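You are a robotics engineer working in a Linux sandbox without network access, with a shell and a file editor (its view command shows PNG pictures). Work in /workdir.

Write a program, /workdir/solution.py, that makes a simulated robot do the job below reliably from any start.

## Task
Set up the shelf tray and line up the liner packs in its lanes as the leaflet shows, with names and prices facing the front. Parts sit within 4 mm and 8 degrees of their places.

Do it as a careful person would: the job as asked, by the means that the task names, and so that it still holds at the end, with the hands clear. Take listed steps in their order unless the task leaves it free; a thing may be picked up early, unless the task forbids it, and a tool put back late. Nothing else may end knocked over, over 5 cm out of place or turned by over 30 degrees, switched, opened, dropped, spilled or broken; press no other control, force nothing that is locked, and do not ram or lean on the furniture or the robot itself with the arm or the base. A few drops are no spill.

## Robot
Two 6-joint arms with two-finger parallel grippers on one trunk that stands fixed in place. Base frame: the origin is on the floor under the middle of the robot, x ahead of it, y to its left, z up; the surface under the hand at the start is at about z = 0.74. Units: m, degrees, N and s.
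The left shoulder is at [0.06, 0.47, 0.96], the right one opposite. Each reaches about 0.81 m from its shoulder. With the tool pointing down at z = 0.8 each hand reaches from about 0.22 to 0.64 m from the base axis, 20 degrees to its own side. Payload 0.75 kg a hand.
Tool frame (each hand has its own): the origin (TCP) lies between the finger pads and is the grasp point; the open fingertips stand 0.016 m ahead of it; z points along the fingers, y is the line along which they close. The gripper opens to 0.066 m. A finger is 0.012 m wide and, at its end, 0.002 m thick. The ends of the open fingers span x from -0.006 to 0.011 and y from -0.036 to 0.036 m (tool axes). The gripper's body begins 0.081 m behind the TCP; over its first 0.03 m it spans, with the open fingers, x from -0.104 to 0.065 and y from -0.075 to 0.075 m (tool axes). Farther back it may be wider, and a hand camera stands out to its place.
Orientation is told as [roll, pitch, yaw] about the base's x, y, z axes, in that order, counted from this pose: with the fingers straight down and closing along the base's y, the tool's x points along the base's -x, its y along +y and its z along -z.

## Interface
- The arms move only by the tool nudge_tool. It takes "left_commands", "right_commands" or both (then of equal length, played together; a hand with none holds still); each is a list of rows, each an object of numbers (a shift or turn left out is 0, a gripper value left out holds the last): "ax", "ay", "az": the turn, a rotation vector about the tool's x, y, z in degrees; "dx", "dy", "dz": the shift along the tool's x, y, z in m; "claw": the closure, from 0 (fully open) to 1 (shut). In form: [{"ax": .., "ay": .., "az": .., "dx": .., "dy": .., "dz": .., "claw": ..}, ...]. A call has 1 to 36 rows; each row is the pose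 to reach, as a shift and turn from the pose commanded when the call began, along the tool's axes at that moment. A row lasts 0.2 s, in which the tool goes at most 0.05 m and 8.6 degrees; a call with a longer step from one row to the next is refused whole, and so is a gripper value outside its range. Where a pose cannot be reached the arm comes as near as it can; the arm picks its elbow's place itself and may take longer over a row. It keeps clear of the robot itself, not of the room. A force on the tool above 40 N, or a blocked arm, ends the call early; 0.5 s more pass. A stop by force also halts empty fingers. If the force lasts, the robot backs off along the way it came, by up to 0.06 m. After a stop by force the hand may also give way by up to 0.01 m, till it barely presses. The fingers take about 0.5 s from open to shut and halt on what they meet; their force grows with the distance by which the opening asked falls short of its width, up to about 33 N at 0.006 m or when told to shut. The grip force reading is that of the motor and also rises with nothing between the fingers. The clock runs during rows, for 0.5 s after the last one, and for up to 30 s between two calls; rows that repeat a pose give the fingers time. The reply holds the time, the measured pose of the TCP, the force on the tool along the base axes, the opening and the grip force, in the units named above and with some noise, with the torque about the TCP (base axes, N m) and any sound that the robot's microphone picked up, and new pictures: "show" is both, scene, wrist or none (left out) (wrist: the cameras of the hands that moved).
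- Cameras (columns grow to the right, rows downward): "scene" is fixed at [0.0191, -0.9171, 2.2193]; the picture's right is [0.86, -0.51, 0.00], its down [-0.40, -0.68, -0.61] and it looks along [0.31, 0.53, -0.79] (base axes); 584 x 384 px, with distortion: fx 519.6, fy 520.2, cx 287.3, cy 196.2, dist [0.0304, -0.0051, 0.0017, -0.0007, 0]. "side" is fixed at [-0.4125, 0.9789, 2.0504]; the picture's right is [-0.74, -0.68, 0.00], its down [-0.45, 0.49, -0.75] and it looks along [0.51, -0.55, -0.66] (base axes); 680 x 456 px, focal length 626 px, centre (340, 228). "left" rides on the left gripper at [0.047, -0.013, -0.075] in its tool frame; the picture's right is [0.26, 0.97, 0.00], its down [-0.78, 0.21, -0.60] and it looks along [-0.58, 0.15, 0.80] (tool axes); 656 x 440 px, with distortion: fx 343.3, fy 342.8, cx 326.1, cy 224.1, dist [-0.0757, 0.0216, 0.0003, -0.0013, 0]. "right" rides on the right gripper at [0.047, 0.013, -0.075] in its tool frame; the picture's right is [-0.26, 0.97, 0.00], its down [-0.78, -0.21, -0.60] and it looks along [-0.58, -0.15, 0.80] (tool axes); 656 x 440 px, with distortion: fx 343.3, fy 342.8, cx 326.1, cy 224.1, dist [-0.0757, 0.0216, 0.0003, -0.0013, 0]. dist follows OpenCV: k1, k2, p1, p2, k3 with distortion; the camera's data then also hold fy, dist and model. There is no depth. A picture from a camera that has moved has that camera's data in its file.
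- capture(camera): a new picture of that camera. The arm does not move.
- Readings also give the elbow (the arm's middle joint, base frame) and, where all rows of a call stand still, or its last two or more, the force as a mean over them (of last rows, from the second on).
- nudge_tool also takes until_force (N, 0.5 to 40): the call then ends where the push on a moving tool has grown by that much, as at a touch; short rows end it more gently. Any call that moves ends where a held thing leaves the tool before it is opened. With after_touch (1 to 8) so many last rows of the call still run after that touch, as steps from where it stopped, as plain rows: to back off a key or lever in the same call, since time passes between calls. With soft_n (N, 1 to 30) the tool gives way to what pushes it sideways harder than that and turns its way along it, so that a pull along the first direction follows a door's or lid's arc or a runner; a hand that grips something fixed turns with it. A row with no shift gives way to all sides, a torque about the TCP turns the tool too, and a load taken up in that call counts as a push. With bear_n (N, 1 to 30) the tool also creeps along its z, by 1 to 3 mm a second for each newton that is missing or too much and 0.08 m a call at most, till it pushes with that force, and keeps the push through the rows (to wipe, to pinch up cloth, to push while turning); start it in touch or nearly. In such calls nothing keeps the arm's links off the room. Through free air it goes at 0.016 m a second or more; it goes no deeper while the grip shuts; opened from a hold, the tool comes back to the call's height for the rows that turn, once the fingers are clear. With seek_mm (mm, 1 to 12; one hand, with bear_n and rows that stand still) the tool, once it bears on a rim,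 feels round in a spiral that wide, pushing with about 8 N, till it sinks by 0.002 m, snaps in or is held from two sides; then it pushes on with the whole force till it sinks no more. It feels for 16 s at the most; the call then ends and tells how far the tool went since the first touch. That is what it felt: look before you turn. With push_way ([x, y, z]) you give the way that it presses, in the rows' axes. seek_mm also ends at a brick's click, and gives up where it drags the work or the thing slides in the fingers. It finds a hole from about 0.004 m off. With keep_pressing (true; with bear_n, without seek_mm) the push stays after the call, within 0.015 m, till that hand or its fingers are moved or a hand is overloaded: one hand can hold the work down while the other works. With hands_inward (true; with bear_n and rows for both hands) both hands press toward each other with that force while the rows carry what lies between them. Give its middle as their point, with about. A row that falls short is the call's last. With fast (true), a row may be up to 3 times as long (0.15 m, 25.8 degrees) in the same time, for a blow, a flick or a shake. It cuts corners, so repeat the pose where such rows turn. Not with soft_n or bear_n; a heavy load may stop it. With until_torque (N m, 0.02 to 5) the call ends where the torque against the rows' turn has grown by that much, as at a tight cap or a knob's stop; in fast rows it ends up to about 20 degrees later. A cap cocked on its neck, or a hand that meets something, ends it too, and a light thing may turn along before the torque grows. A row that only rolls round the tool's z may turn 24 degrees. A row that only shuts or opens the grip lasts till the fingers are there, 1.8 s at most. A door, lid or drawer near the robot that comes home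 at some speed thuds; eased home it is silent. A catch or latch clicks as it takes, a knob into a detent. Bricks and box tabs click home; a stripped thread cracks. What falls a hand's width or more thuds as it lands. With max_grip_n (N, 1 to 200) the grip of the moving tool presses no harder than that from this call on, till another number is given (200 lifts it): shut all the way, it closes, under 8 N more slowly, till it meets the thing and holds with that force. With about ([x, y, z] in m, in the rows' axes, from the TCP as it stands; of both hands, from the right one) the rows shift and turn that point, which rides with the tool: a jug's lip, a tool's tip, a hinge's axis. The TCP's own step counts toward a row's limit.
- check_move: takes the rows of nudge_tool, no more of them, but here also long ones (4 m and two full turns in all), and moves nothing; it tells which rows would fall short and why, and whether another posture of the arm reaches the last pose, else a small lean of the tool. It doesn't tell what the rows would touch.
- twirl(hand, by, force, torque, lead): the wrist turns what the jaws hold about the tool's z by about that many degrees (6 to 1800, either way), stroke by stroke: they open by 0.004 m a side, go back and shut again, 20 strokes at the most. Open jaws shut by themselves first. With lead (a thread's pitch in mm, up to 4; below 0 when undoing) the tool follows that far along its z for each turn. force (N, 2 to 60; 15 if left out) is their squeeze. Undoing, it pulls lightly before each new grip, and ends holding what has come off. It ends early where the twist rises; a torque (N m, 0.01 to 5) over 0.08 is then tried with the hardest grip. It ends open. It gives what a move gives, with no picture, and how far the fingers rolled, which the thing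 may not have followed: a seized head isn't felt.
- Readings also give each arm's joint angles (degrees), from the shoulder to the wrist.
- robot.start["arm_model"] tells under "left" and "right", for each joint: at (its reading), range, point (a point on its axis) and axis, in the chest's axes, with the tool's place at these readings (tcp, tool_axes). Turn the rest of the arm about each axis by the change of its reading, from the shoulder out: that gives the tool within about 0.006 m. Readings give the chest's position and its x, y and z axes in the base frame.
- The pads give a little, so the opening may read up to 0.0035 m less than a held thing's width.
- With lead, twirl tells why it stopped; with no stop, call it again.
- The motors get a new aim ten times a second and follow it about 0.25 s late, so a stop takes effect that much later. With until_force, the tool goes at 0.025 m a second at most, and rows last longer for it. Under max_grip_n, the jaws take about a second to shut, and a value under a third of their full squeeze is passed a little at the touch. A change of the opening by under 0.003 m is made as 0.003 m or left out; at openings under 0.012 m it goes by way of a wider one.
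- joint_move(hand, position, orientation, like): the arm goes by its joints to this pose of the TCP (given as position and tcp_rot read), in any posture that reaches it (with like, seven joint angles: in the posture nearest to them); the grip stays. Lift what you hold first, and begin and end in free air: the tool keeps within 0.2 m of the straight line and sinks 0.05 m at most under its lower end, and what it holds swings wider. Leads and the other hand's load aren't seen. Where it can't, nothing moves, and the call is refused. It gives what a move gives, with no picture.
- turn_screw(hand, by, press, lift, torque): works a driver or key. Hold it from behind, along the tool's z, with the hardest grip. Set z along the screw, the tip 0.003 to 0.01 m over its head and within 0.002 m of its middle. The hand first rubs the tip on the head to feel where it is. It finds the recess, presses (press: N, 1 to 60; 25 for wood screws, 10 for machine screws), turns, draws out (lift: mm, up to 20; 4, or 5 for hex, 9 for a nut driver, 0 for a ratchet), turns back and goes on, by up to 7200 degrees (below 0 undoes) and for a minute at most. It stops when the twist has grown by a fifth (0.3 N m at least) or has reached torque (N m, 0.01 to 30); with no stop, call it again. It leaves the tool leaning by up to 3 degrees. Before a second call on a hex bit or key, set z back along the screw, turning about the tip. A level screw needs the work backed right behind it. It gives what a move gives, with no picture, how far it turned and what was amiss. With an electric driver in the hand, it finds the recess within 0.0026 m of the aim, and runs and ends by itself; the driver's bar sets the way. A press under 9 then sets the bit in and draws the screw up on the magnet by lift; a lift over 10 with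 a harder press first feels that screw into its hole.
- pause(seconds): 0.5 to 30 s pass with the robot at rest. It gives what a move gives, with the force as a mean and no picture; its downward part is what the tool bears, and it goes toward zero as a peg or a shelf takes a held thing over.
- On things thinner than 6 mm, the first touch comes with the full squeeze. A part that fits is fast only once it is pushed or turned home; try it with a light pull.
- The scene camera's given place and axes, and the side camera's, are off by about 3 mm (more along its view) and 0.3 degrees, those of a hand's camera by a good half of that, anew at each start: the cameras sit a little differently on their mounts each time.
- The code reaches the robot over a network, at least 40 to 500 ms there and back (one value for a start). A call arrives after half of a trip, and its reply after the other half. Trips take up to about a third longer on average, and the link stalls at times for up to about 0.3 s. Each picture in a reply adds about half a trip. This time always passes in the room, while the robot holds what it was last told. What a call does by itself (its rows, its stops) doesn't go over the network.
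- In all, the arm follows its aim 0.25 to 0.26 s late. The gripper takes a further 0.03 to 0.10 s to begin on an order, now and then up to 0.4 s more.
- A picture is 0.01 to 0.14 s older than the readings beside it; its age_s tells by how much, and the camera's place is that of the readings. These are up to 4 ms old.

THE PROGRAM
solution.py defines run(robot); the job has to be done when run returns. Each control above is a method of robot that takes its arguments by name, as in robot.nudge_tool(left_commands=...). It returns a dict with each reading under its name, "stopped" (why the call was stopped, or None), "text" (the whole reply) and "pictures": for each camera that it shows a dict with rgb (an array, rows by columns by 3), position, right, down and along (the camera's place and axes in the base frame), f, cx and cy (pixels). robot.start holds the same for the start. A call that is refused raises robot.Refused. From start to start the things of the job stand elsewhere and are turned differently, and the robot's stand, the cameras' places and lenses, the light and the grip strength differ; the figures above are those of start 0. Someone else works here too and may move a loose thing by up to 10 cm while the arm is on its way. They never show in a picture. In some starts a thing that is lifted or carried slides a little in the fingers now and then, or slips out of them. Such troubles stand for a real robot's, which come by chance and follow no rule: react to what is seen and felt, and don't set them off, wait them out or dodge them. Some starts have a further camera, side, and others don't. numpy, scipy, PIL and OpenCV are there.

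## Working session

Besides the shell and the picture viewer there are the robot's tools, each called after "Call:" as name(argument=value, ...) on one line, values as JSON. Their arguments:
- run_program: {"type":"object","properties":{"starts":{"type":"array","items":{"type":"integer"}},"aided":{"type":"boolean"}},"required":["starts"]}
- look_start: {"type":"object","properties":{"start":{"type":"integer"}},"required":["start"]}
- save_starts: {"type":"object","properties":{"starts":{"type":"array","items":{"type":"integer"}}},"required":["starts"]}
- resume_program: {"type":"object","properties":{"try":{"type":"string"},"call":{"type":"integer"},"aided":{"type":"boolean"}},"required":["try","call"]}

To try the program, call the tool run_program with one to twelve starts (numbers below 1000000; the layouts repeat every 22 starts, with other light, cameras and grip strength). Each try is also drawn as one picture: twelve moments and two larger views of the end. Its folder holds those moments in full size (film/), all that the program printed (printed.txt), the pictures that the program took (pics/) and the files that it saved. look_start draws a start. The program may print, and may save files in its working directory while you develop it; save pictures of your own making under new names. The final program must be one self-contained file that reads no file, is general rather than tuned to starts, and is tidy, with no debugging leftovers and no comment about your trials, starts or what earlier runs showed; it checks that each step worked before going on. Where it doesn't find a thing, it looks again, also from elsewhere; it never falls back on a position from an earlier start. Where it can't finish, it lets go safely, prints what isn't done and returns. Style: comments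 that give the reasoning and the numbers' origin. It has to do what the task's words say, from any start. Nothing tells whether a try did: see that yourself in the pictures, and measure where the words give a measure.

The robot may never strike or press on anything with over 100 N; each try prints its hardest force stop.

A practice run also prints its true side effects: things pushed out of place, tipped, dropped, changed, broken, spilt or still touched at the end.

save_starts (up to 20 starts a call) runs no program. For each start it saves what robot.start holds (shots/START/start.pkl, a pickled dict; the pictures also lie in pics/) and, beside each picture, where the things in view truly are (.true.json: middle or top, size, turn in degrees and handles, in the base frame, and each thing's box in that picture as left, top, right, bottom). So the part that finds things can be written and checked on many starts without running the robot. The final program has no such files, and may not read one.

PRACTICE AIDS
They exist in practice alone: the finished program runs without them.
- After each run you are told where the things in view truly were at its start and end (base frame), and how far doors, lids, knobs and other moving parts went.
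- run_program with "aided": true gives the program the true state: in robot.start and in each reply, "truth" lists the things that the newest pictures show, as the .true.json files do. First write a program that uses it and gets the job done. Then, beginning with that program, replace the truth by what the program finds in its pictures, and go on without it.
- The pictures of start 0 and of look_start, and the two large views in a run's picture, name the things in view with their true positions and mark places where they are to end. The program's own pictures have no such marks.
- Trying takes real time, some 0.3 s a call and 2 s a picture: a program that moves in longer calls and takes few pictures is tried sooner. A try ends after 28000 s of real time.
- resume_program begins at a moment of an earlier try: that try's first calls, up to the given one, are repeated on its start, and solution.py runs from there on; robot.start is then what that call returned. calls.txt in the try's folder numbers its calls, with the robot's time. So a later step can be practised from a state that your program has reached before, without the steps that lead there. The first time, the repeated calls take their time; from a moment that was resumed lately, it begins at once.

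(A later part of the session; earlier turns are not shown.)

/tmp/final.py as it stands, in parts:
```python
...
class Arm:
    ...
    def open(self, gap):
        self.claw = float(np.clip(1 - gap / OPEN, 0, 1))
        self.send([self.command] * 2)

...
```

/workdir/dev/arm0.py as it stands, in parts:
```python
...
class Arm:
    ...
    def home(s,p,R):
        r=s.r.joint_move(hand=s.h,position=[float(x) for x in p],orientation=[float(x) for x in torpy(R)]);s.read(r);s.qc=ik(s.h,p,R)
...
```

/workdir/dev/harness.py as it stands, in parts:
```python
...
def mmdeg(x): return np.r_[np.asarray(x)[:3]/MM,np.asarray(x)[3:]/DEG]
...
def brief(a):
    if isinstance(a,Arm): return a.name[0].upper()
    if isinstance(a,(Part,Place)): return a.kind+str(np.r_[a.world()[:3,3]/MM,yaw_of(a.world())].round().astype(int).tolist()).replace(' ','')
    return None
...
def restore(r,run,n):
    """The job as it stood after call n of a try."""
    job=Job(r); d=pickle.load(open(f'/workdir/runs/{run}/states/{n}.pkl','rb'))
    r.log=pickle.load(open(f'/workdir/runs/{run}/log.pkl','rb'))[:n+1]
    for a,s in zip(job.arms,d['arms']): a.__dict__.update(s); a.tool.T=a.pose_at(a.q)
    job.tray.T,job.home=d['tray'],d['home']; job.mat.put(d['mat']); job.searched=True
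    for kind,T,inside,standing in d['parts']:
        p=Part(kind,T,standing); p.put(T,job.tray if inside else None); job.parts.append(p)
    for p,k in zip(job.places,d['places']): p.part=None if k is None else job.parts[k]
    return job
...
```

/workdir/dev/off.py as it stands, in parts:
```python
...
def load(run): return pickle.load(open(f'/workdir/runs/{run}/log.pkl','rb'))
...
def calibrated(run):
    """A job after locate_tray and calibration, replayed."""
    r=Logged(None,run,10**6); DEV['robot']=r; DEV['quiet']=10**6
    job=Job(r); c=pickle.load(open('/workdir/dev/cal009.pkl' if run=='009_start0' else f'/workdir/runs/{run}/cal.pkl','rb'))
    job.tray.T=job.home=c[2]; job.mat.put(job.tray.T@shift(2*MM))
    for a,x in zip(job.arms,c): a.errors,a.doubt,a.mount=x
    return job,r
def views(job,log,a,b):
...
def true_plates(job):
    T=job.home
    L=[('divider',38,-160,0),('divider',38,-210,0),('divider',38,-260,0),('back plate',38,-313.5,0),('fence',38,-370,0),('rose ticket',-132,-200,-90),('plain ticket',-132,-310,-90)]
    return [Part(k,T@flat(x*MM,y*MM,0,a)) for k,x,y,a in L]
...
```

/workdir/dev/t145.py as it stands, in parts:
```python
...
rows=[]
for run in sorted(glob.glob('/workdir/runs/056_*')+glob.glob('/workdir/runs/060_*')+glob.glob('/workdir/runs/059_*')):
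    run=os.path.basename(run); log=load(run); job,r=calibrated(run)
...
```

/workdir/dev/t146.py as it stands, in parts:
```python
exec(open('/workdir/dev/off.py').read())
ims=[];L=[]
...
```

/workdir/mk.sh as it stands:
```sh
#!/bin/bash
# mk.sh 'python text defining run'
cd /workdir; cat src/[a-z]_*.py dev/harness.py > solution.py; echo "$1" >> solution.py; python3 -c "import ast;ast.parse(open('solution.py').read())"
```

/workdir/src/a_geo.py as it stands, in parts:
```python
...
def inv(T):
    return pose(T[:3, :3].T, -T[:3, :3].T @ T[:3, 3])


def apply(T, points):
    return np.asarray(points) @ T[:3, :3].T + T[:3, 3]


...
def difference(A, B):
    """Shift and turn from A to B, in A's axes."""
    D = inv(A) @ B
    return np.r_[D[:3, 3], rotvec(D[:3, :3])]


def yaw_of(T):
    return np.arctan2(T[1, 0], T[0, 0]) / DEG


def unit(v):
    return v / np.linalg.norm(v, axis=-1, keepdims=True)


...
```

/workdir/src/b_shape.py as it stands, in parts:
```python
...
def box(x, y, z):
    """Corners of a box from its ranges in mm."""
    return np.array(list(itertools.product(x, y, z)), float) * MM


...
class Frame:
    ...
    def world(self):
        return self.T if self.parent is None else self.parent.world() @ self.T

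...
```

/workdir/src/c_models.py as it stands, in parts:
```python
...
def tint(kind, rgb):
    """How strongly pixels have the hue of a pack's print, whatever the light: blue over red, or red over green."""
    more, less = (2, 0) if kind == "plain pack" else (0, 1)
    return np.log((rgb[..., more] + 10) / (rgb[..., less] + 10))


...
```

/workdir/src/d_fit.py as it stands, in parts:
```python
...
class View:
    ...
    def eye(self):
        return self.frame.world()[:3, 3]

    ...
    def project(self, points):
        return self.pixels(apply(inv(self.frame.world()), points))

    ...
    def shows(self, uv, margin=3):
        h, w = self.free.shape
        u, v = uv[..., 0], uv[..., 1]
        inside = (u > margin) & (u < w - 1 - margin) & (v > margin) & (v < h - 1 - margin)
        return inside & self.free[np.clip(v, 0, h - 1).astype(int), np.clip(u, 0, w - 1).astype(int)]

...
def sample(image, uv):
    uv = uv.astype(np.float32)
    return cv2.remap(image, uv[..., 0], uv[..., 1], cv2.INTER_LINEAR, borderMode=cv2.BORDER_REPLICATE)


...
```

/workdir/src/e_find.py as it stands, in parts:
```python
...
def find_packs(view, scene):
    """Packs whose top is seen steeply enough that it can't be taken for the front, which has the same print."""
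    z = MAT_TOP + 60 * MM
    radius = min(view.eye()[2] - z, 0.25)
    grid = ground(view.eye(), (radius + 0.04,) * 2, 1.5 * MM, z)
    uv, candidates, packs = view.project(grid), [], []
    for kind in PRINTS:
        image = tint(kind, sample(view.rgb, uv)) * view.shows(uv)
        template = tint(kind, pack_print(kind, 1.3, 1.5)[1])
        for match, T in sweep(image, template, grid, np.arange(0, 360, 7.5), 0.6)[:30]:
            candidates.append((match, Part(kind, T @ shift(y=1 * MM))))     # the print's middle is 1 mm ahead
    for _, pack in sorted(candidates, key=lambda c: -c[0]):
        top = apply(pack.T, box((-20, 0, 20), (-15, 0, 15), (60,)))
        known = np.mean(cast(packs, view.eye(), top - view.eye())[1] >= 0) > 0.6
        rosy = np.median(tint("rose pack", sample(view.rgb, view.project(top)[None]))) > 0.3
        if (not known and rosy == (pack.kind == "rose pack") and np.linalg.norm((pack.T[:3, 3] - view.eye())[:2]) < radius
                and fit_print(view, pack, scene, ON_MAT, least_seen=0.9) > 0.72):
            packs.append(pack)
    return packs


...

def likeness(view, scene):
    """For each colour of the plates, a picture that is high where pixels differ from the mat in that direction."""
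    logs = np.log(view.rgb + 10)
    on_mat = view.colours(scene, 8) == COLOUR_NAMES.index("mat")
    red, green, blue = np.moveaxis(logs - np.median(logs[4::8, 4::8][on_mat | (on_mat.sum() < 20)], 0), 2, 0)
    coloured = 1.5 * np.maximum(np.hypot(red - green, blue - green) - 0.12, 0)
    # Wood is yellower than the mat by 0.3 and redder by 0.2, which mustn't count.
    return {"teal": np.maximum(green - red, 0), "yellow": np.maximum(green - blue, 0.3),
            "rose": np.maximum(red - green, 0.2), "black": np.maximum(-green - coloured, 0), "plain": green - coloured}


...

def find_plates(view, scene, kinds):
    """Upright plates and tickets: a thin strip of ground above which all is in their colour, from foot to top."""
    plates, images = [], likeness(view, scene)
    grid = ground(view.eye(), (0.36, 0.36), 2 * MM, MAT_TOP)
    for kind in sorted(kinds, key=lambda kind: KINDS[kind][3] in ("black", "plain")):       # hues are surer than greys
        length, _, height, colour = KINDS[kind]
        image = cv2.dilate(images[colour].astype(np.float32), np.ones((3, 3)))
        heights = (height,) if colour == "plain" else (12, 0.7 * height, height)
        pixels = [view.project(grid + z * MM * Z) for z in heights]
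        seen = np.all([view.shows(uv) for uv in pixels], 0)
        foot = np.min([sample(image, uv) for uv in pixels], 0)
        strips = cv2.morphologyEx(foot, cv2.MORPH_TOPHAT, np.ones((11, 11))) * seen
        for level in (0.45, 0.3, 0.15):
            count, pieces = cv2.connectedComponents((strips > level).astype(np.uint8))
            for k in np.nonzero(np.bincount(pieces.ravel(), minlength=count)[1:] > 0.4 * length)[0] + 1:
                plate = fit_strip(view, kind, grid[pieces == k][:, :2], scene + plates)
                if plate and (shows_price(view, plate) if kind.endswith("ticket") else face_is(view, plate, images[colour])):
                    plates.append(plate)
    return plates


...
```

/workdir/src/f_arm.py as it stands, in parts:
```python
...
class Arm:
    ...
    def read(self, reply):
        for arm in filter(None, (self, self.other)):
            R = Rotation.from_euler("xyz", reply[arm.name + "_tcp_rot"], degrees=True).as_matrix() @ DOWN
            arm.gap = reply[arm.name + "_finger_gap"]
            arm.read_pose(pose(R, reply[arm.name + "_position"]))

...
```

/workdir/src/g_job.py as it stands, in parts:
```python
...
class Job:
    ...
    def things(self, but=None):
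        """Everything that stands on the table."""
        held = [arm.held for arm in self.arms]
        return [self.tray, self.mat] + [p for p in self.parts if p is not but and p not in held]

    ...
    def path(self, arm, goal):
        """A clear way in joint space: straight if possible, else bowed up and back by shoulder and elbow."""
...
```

View /workdir/v/a.png

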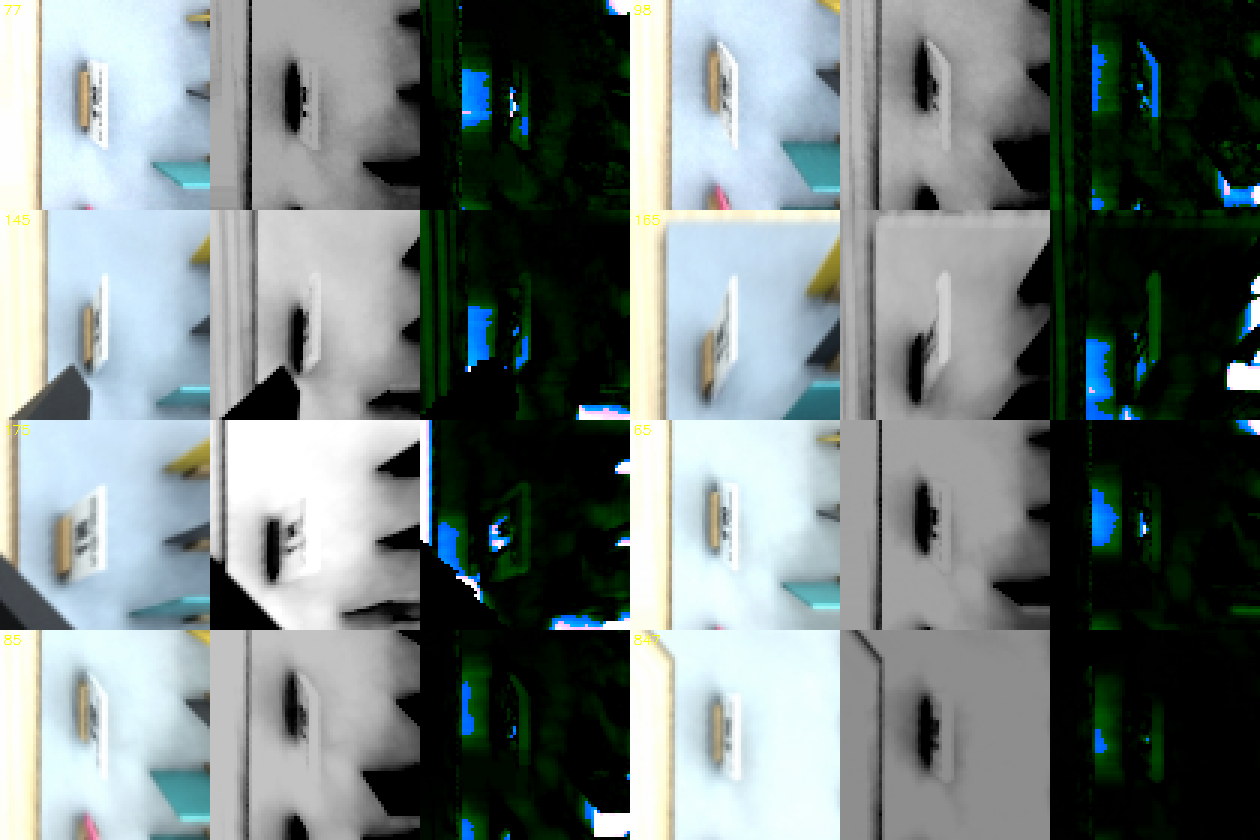

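```bash
cd /workdir && cat > dev/t147.py <<'E'
exec(open('/workdir/dev/off.py').read())
src=open('/workdir/src/e_find.py').read(); src=src[src.index('def likeness'):]
V={}
for name,ch,lev in (('green',0,'(0.45, 0.3, 0.15)'),('red',1,'(0.45, 0.3, 0.15)'),('red+',1,'(0.45, 0.3, 0.15, 0.08)')):
    g=dict(globals()); s=src.replace('(0.45, 0.3, 0.15)',lev)
    if ch: s=s.replace('"plain": green - coloured','"plain": red - coloured')
    exec(s,g); V[name]=g['find_plates']
runs=sorted(glob.glob('/workdir/runs/056_*')+glob.glob('/workdir/runs/060_*')+glob.glob('/workdir/runs/058_*'))[int(sys.argv[1])::2]
for run in runs:
    run=os.path.basename(run); log=load(run); job,r=calibrated(run); TP=true_plates(job); tick=TP[-1]
    end=min(int(f[:-4]) for f in os.listdir(f'/workdir/runs/{run}/states'))
    res={n:[0,0,0.] for n in V}; nv=0;na=0
    for k,arm,view in views(job,log,20,min(end,180)):
        d=apply(inv(tick.world()),view.eye()); pts=apply(tick.world(),box((-28,28),(0,),(10,36)))
        can=view.shows(view.project(pts)).all() and unit(d)[1]<-.15 and np.linalg.norm(d)<.55
        if not can and k%3: continue
        nv+=can; na+=1
        for n,f in V.items():
            t0=time.time()
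            for p in f(view,[job.tray,job.mat],['plain ticket']):
                x=difference(tick.T,p.T); ok=np.linalg.norm(x[:2])<.007 and abs(x[5])<.15
                res[n][0 if ok else 1]+=1
                if not ok: print('   false',run,k,n,mmdeg(x))
            res[n][2]+=time.time()-t0
    print(run,'views',nv,'of',na,{n:(a,b,round(t/max(na,1),2)) for n,(a,b,t) in res.items()},flush=True); del log
E
(python3 dev/t147.py 0 > /tmp/o0.txt 2>&1 &) ; python3 dev/t147.py 1 > /tmp/o1.txt 2>&1; sleep 5; cat /tmp/o0.txt /tmp/o1.txt
```

```text
056_start138 views 0 of 9 {'green': (0, 0, 0.77), 'red': (0, 0, 0.78), 'red+': (0, 0, 1.52)}
056_start144 views 0 of 8 {'green': (0, 0, 0.85), 'red': (0, 0, 0.85), 'red+': (0, 0, 1.43)}
056_start146 views 0 of 9 {'green': (0, 0, 0.7), 'red': (0, 0, 0.69), 'red+': (0, 0, 1.73)}
056_start148 views 0 of 7 {'green': (0, 0, 0.91), 'red': (0, 0, 0.79), 'red+': (0, 0, 1.73)}
056_start150 views 0 of 9 {'green': (0, 0, 1.31), 'red': (0, 0, 1.38), 'red+': (0, 0, 2.42)}
056_start152 views 0 of 8 {'green': (0, 0, 1.19), 'red': (0, 0, 0.88), 'red+': (0, 0, 1.97)}
058_start162 views 5 of 18 {'green': (0, 0, 0.81), 'red': (0, 0, 0.75), 'red+': (1, 0, 2.0)}
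060_start166 views 3 of 24 {'green': (2, 0, 0.6), 'red': (2, 0, 0.59), 'red+': (2, 0, 1.37)}
060_start168 views 5 of 20 {'green': (0, 0, 0.45), 'red': (0, 0, 0.39), 'red+': (0, 0, 0.86)}
060_start170 views 1 of 12 {'green': (1, 0, 0.45), 'red': (1, 0, 0.37), 'red+': (1, 0, 0.96)}
060_start172 views 4 of 24 {'green': (4, 0, 0.51), 'red': (4, 0, 0.47), 'red+': (4, 0, 1.22)}
056_start143 views 0 of 8 {'green': (0, 0, 0.78), 'red': (0, 0, 0.69), 'red+': (0, 0, 1.5)}
056_start145 views 0 of 5 {'green': (0, 0, 0.8), 'red': (0, 0, 0.82), 'red+': (0, 0, 1.74)}
056_start147 views 0 of 10 {'green': (0, 0, 0.85), 'red': (0, 0, 0.92), 'red+': (0, 0, 1.77)}
056_start149 views 0 of 9 {'green': (0, 0, 0.92), 'red': (0, 0, 0.8), 'red+': (0, 0, 1.53)}
056_start151 views 0 of 13 {'green': (0, 0, 1.3), 'red': (0, 0, 1.36), 'red+': (0, 0, 2.19)}
056_start153 views 0 of 7 {'green': (0, 0, 0.99), 'red': (0, 0, 0.59), 'red+': (0, 0, 1.84)}
060_start165 views 4 of 18 {'green': (1, 0, 0.94), 'red': (2, 0, 1.05), 'red+': (2, 0, 2.3)}
060_start167 views 6 of 23 {'green': (0, 0, 0.5), 'red': (1, 0, 0.5), 'red+': (1, 0, 1.26)}
060_start169 views 2 of 23 {'green': (2, 0, 0.54), 'red': (2, 0, 0.55), 'red+': (2, 0, 1.18)}
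060_start171 views 6 of 27 {'green': (0, 0, 0.56), 'red': (0, 0, 0.53), 'red+': (0, 0, 1.25)}
060_start173 views 0 of 7 {'green': (0, 0, 0.84), 'red': (0, 0, 0.83), 'red+': (0, 0, 1.46)}
```

```bash
cd /workdir && sed -i 's/min(end,180)/min(end+1,180)/; s/if not can and k%3: continue/if not can: continue/; s/glob.glob(.\/workdir\/runs\/056_\*.)+/glob.glob("\/workdir\/runs\/055_*")+glob.glob("\/workdir\/runs\/053_*")+glob.glob("\/workdir\/runs\/056_*")+/' dev/t147.py && (python3 dev/t147.py 0 > /tmp/o0.txt 2>&1 &) ; cd /workdir; python3 dev/t147.py 1 > /tmp/o1.txt 2>&1; sleep 8; cat /tmp/o0.txt /tmp/o1.txt | sed -E "s/, [0-9.]+\)/)/g" | sort
```

```text
053_start104 views 1 of 1 {'green': (1, 0), 'red': (1, 0), 'red+': (1, 0)}
053_start111 views 1 of 1 {'green': (1, 0), 'red': (1, 0), 'red+': (1, 0)}
053_start121 views 1 of 1 {'green': (1, 0), 'red': (1, 0), 'red+': (1, 0)}
053_start127 views 1 of 1 {'green': (1, 0), 'red': (1, 0), 'red+': (1, 0)}
053_start128 views 1 of 1 {'green': (1, 0), 'red': (1, 0), 'red+': (1, 0)}
053_start99 views 1 of 1 {'green': (1, 0), 'red': (1, 0), 'red+': (1, 0)}
055_start131 views 1 of 1 {'green': (1, 0), 'red': (1, 0), 'red+': (1, 0)}
055_start132 views 1 of 1 {'green': (1, 0), 'red': (1, 0), 'red+': (1, 0)}
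055_start133 views 1 of 1 {'green': (1, 0), 'red': (1, 0), 'red+': (1, 0)}
055_start134 views 1 of 1 {'green': (1, 0), 'red': (1, 0), 'red+': (1, 0)}
055_start135 views 1 of 1 {'green': (1, 0), 'red': (1, 0), 'red+': (1, 0)}
055_start136 views 1 of 1 {'green': (1, 0), 'red': (1, 0), 'red+': (1, 0)}
055_start137 views 1 of 1 {'green': (1, 0), 'red': (1, 0), 'red+': (1, 0)}
055_start138 views 1 of 1 {'green': (1, 0), 'red': (1, 0), 'red+': (1, 0)}
055_start139 views 1 of 1 {'green': (1, 0), 'red': (1, 0), 'red+': (1, 0)}
055_start140 views 1 of 1 {'green': (1, 0), 'red': (1, 0), 'red+': (1, 0)}
055_start141 views 1 of 1 {'green': (1, 0), 'red': (1, 0), 'red+': (1, 0)}
055_start142 views 1 of 1 {'green': (1, 0), 'red': (1, 0), 'red+': (1, 0)}
056_start138 views 1 of 1 {'green': (1, 0), 'red': (1, 0), 'red+': (1, 0)}
056_start143 views 1 of 1 {'green': (1, 0), 'red': (1, 0), 'red+': (1, 0)}
056_start144 views 1 of 1 {'green': (1, 0), 'red': (1, 0), 'red+': (1, 0)}
056_start145 views 1 of 1 {'green': (1, 0), 'red': (1, 0), 'red+': (1, 0)}
056_start146 views 1 of 1 {'green': (1, 0), 'red': (1, 0), 'red+': (1, 0)}
056_start147 views 1 of 1 {'green': (1, 0), 'red': (1, 0), 'red+': (1, 0)}
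056_start148 views 1 of 1 {'green': (1, 0), 'red': (1, 0), 'red+': (1, 0)}
056_start149 views 1 of 1 {'green': (1, 0), 'red': (1, 0), 'red+': (1, 0)}
056_start150 views 1 of 1 {'green': (1, 0), 'red': (1, 0), 'red+': (1, 0)}
056_start151 views 1 of 1 {'green': (1, 0), 'red': (1, 0), 'red+': (1, 0)}
056_start152 views 1 of 1 {'green': (1, 0), 'red': (1, 0), 'red+': (1, 0)}
056_start153 views 1 of 1 {'green': (1, 0), 'red': (1, 0), 'red+': (1, 0)}
058_start162 views 5 of 5 {'green': (0, 0), 'red': (0, 0), 'red+': (1, 0)}
060_start165 views 5 of 5 {'green': (2, 0), 'red': (3, 0), 'red+': (3, 0)}
060_start166 views 3 of 3 {'green': (2, 0), 'red': (2, 0), 'red+': (2, 0)}
060_start167 views 6 of 6 {'green': (0, 0), 'red': (1, 0), 'red+': (1, 0)}
060_start168 views 6 of 6 {'green': (1, 0), 'red': (1, 0), 'red+': (1, 0)}
060_start169 views 2 of 2 {'green': (2, 0), 'red': (2, 0), 'red+': (2, 0)}
060_start170 views 2 of 2 {'green': (1, 0), 'red': (1, 0), 'red+': (2, 0)}
060_start171 views 6 of 6 {'green': (0, 0), 'red': (0, 0), 'red+': (0, 0)}
060_start172 views 4 of 4 {'green': (4, 0), 'red': (4, 0), 'red+': (4, 0)}
060_start173 views 1 of 1 {'green': (1, 0), 'red': (1, 0), 'red+': (1, 0)}
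```

```bash
cd /workdir && python3 - <<'E'
p='src/e_find.py'; s=open(p).read()
def rep(a,b):
    global s
    assert s.count(a)==1,a
    s=s.replace(a,b)
rep('''        top = apply(pack.T, box((-20, 0, 20), (-15, 0, 15), (60,)))
''','''        top = apply(pack.T, box(range(-24, 25, 4), range(-22, 19, 4), (60,)))
''')
rep('''        rosy = np.median(tint("rose pack", sample(view.rgb, view.project(top)[None]))) > 0.3
''','''        # With its dark wave a rose top stays over 0.15 even where the film is overexposed; a plain one is under 0.
        rosy = tint("rose pack", sample(view.rgb, view.project(top)[None])).mean() > 0.1
''')
rep('''    # Wood is yellower than the mat by 0.3 and redder by 0.2, which mustn't count.
''','''    # Wood is yellower than the mat by 0.3 and redder by 0.2, which mustn't count. White is told by red, which on
    # the bluish mat is the last channel to be overexposed.
''')
rep('"plain": green - coloured}','"plain": red - coloured}')
rep('''        for level in (0.45, 0.3, 0.15):
''','''        for level in (0.45, 0.3, 0.15) + (0.08,) * (colour == "plain"):      # white fades in a bright picture
''')
open(p,'w').write(s)
E
awk 'length>125' src/*.py; ./mk.sh 'def run(robot): s=int(os.getcwd().split("start")[-1]); d=[dict(right=1.85),dict(left=1.85),dict(left=1.4,right=1.4)][s%3]; print(d); dev_run(robot,main,bad=1,file=1,dazzle=d)'
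cat > dev/t148.py <<'E'
# find_packs old/new on logged survey views: true and false finds
exec(open('/workdir/dev/off.py').read())
g=dict(globals()); s=open('/workdir/old/src_056/e_find.py').read(); exec(s,g); old=g['find_packs']
for run in sorted(glob.glob('/workdir/runs/056_*')+glob.glob('/workdir/runs/060_start16[5679]')+glob.glob('/workdir/runs/059_*'))[int(sys.argv[1])::2]:
    run=os.path.basename(run); log=load(run); job,r=calibrated(run)
    tr=[t for t in log[0][2]['truth'] if 'pack' in t['name']]; ty=np.round(job.home[1,3]/.05)*.05
    res=np.zeros((2,2),int)
    for k,arm,view in views(job,log,34,52):
        for i,f in enumerate((old,find_packs)):
            for p in f(view,job.things()[:2]):
                ok=any(('rose' in t['name'])==(p.kind[0]=='r') and np.linalg.norm(t['centre'][:2]-(np.array([.55,ty])-job.home[:2,3])-p.T[:2,3])<.008 and abs((t['yaw']-yaw_of(p.T)+180)%360-180)<8 for t in tr)
                res[i,int(not ok)]+=1
                if not ok: print('  false',run,k,i,brief(p))
    print(run,'old',res[0],'new',res[1],flush=True); del log
E
(python3 dev/t148.py 0 > /tmp/o0.txt 2>&1 &) ; python3 dev/t148.py 1 > /tmp/o1.txt 2>&1; sleep 10; cat /tmp/o0.txt /tmp/o1.txt
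```

```text
Still running in the background as job /tmp/bash_jobs.1000/2e630e68acf2 (pid 21124).
```

```bash
cat /tmp/o0.txt /tmp/o1.txt; uptime
```

```text
056_start138 old [12  0] new [12  0]
056_start144 old [11  0] new [11  0]
056_start146 old [17  0] new [17  0]
056_start148 old [13  0] new [13  0]
056_start150 old [11  0] new [11  0]
056_start152 old [11  0] new [11  0]
059_start106 old [10  0] new [11  0]
060_start165 old [10  0] new [10  0]
056_start143 old [11  0] new [11  0]
056_start145 old [10  0] new [10  0]
056_start147 old [18  0] new [18  0]
056_start149 old [8 0] new [8 0]
056_start151 old [10  0] new [10  0]
056_start153 old [3 0] new [3 0]
059_start162 old [14  0] new [14  0]
060_start166 old [7 0] new [10  0]
060_start169 old [4 0] new [7 0]
 10:22:06 up 19:21,  0 users,  load average: 5.16, 5.00, 3.64
```

```bash
kill -- -$(cat /tmp/bash_jobs.1000/2e630e68acf2/pid) 2>/dev/null; pkill -f t148.py; cd /workdir; tail -1 solution.py; grep -n '"plain": red' solution.py
```

```text
def run(robot): s=int(os.getcwd().split("start")[-1]); d=[dict(right=1.85),dict(left=1.85),dict(left=1.4,right=1.4)][s%3]; print(d); dev_run(robot,main,bad=1,file=1,dazzle=d)
814:            "rose": np.maximum(red - green, 0.2), "black": np.maximum(-green - coloured, 0), "plain": red - coloured}
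```

Call:
run_program(starts=[166,167], aided=true)

```text
start 166: the program ran to its end; ended at 1969 s after 802 calls; force stops 0; side effects: none; picture: runs/061_start166/film.png
truly, at the start (base frame, m): lane divider middle [0.588, -0.11, 0.769], turned -90.0 degrees; lane divider middle [0.588, -0.16, 0.769], turned -90.0 degrees; lane divider middle [0.588, -0.21, 0.769], turned -90.0 degrees; tall back plate middle [0.588, -0.263, 0.783], turned 0.0 degrees; low front fence middle [0.588, -0.32, 0.767], turned 0.0 degrees; plain liner pack middle [0.658, 0.425, 0.778], turned -86.0 degrees; plain liner pack middle [0.658, 0.215, 0.778], turned -86.0 degrees; plain liner pack middle [0.553, 0.32, 0.778], turned -90.0 degrees; plain liner pack middle [0.448, 0.32, 0.778], turned -93.0 degrees; price ticket middle [0.418, -0.26, 0.766], turned -90.0 degrees; rose liner pack middle [0.658, 0.32, 0.778], turned -96.0 degrees; rose liner pack middle [0.563, 0.443, 0.778], turned -48.0 degrees; rose liner pack middle [0.553, 0.215, 0.778], turned -91.0 degrees; rose liner pack middle [0.448, 0.215, 0.778], turned -96.0 degrees; price ticket middle [0.418, -0.15, 0.766], turned -90.0 degrees; shelf tray middle [0.55, 0.05, 0.757], turned -90.0 degrees
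truly, at the end (base frame, m): lane divider middle [0.557, -0.04, 0.775], turned -90.0 degrees; lane divider middle [0.557, 0.05, 0.775], turned -90.0 degrees; lane divider middle [0.558, 0.137, 0.775], turned -90.0 degrees; tall back plate middle [0.687, 0.049, 0.789], turned 90.0 degrees; low front fence middle [0.43, 0.049, 0.773], turned 90.0 degrees; plain liner pack middle [0.529, 0.093, 0.784], turned -89.0 degrees; plain liner pack middle [0.471, 0.094, 0.784], turned -90.0 degrees; plain liner pack middle [0.588, 0.093, 0.784], turned -90.0 degrees; plain liner pack middle [0.648, 0.093, 0.784], turned -90.0 degrees; price ticket middle [0.414, 0.093, 0.772], turned -90.0 degrees; rose liner pack middle [0.47, 0.006, 0.784], turned -89.0 degrees; rose liner pack middle [0.529, 0.004, 0.784], turned -89.0 degrees; rose liner pack middle [0.645, 0.004, 0.784], turned -90.0 degrees; rose liner pack middle [0.586, 0.006, 0.784], turned -90.0 degrees; price ticket middle [0.414, 0.006, 0.772], turned -90.0 degrees; security tag middle [0.248, -0.64, 0.75], turned -110.0 degrees
{'left': 1.85}
[506] FORGET rose pack[447,216,748,-97] 
All parts are in their places.
calls 802 time 1969.1 cpu 81

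start 167: the program ran to its end; ended at 2329 s after 865 calls; force stops 0; side effects: none; picture: runs/061_start167/film.png
truly, at the start (base frame, m): lane divider middle [0.588, -0.11, 0.769], turned -90.0 degrees; lane divider middle [0.588, -0.16, 0.769], turned -90.0 degrees; lane divider middle [0.588, -0.21, 0.769], turned -90.0 degrees; tall back plate middle [0.588, -0.263, 0.783], turned 0.0 degrees; low front fence middle [0.588, -0.32, 0.767], turned 0.0 degrees; plain liner pack middle [0.658, 0.425, 0.778], turned -86.0 degrees; plain liner pack middle [0.643, 0.215, 0.778], turned 58.0 degrees; plain liner pack middle [0.553, 0.32, 0.778], turned -90.0 degrees; plain liner pack middle [0.448, 0.32, 0.778], turned -93.0 degrees; price ticket middle [0.418, -0.26, 0.766], turned -90.0 degrees; rose liner pack middle [0.658, 0.32, 0.778], turned -96.0 degrees; rose liner pack middle [0.549, 0.443, 0.778], turned 172.0 degrees; rose liner pack middle [0.553, 0.215, 0.778], turned -91.0 degrees; rose liner pack middle [0.448, 0.215, 0.778], turned -96.0 degrees; price ticket middle [0.418, -0.15, 0.766], turned -90.0 degrees; shelf tray middle [0.55, 0.05, 0.757], turned -90.0 degrees
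truly, at the end (base frame, m): lane divider middle [0.558, 0.049, 0.775], turned -90.0 degrees; lane divider middle [0.56, 0.138, 0.775], turned -90.0 degrees; lane divider middle [0.558, -0.039, 0.775], turned -90.0 degrees; tall back plate middle [0.688, 0.047, 0.789], turned 90.0 degrees; low front fence middle [0.431, 0.049, 0.773], turned 90.0 degrees; plain liner pack middle [0.531, 0.091, 0.784], turned -90.0 degrees; plain liner pack middle [0.472, 0.094, 0.784], turned -90.0 degrees; plain liner pack middle [0.647, 0.093, 0.784], turned -90.0 degrees; plain liner pack middle [0.59, 0.094, 0.784], turned -90.0 degrees; price ticket middle [0.416, 0.093, 0.772], turned -90.0 degrees; rose liner pack middle [0.47, 0.005, 0.784], turned -90.0 degrees; rose liner pack middle [0.528, 0.004, 0.784], turned -90.0 degrees; rose liner pack middle [0.589, 0.004, 0.784], turned -90.0 degrees; rose liner pack middle [0.648, 0.005, 0.784], turned -91.0 degrees; price ticket middle [0.415, 0.006, 0.772], turned -90.0 degrees; security tag middle [0.248, -0.64, 0.75], turned -110.0 degrees
{'left': 1.4, 'right': 1.4}
[385] FORGET plain pack[647,216,748,58] 
All parts are in their places.
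calls 865 time 2328.7 cpu 86
```

```bash
cd /workdir && cp -r src old/src_062 && cat src/[a-z]_*.py > solution.py && python3 -c "import ast;ast.parse(open('solution.py').read())" && ! grep -n "open(\|truth\|dev_run\|dazzle" solution.py && cp solution.py old/solution_062.py && md5sum solution.py
```

```text
8bd8385b0945cbe26c543a766e04bbc3  solution.py
```

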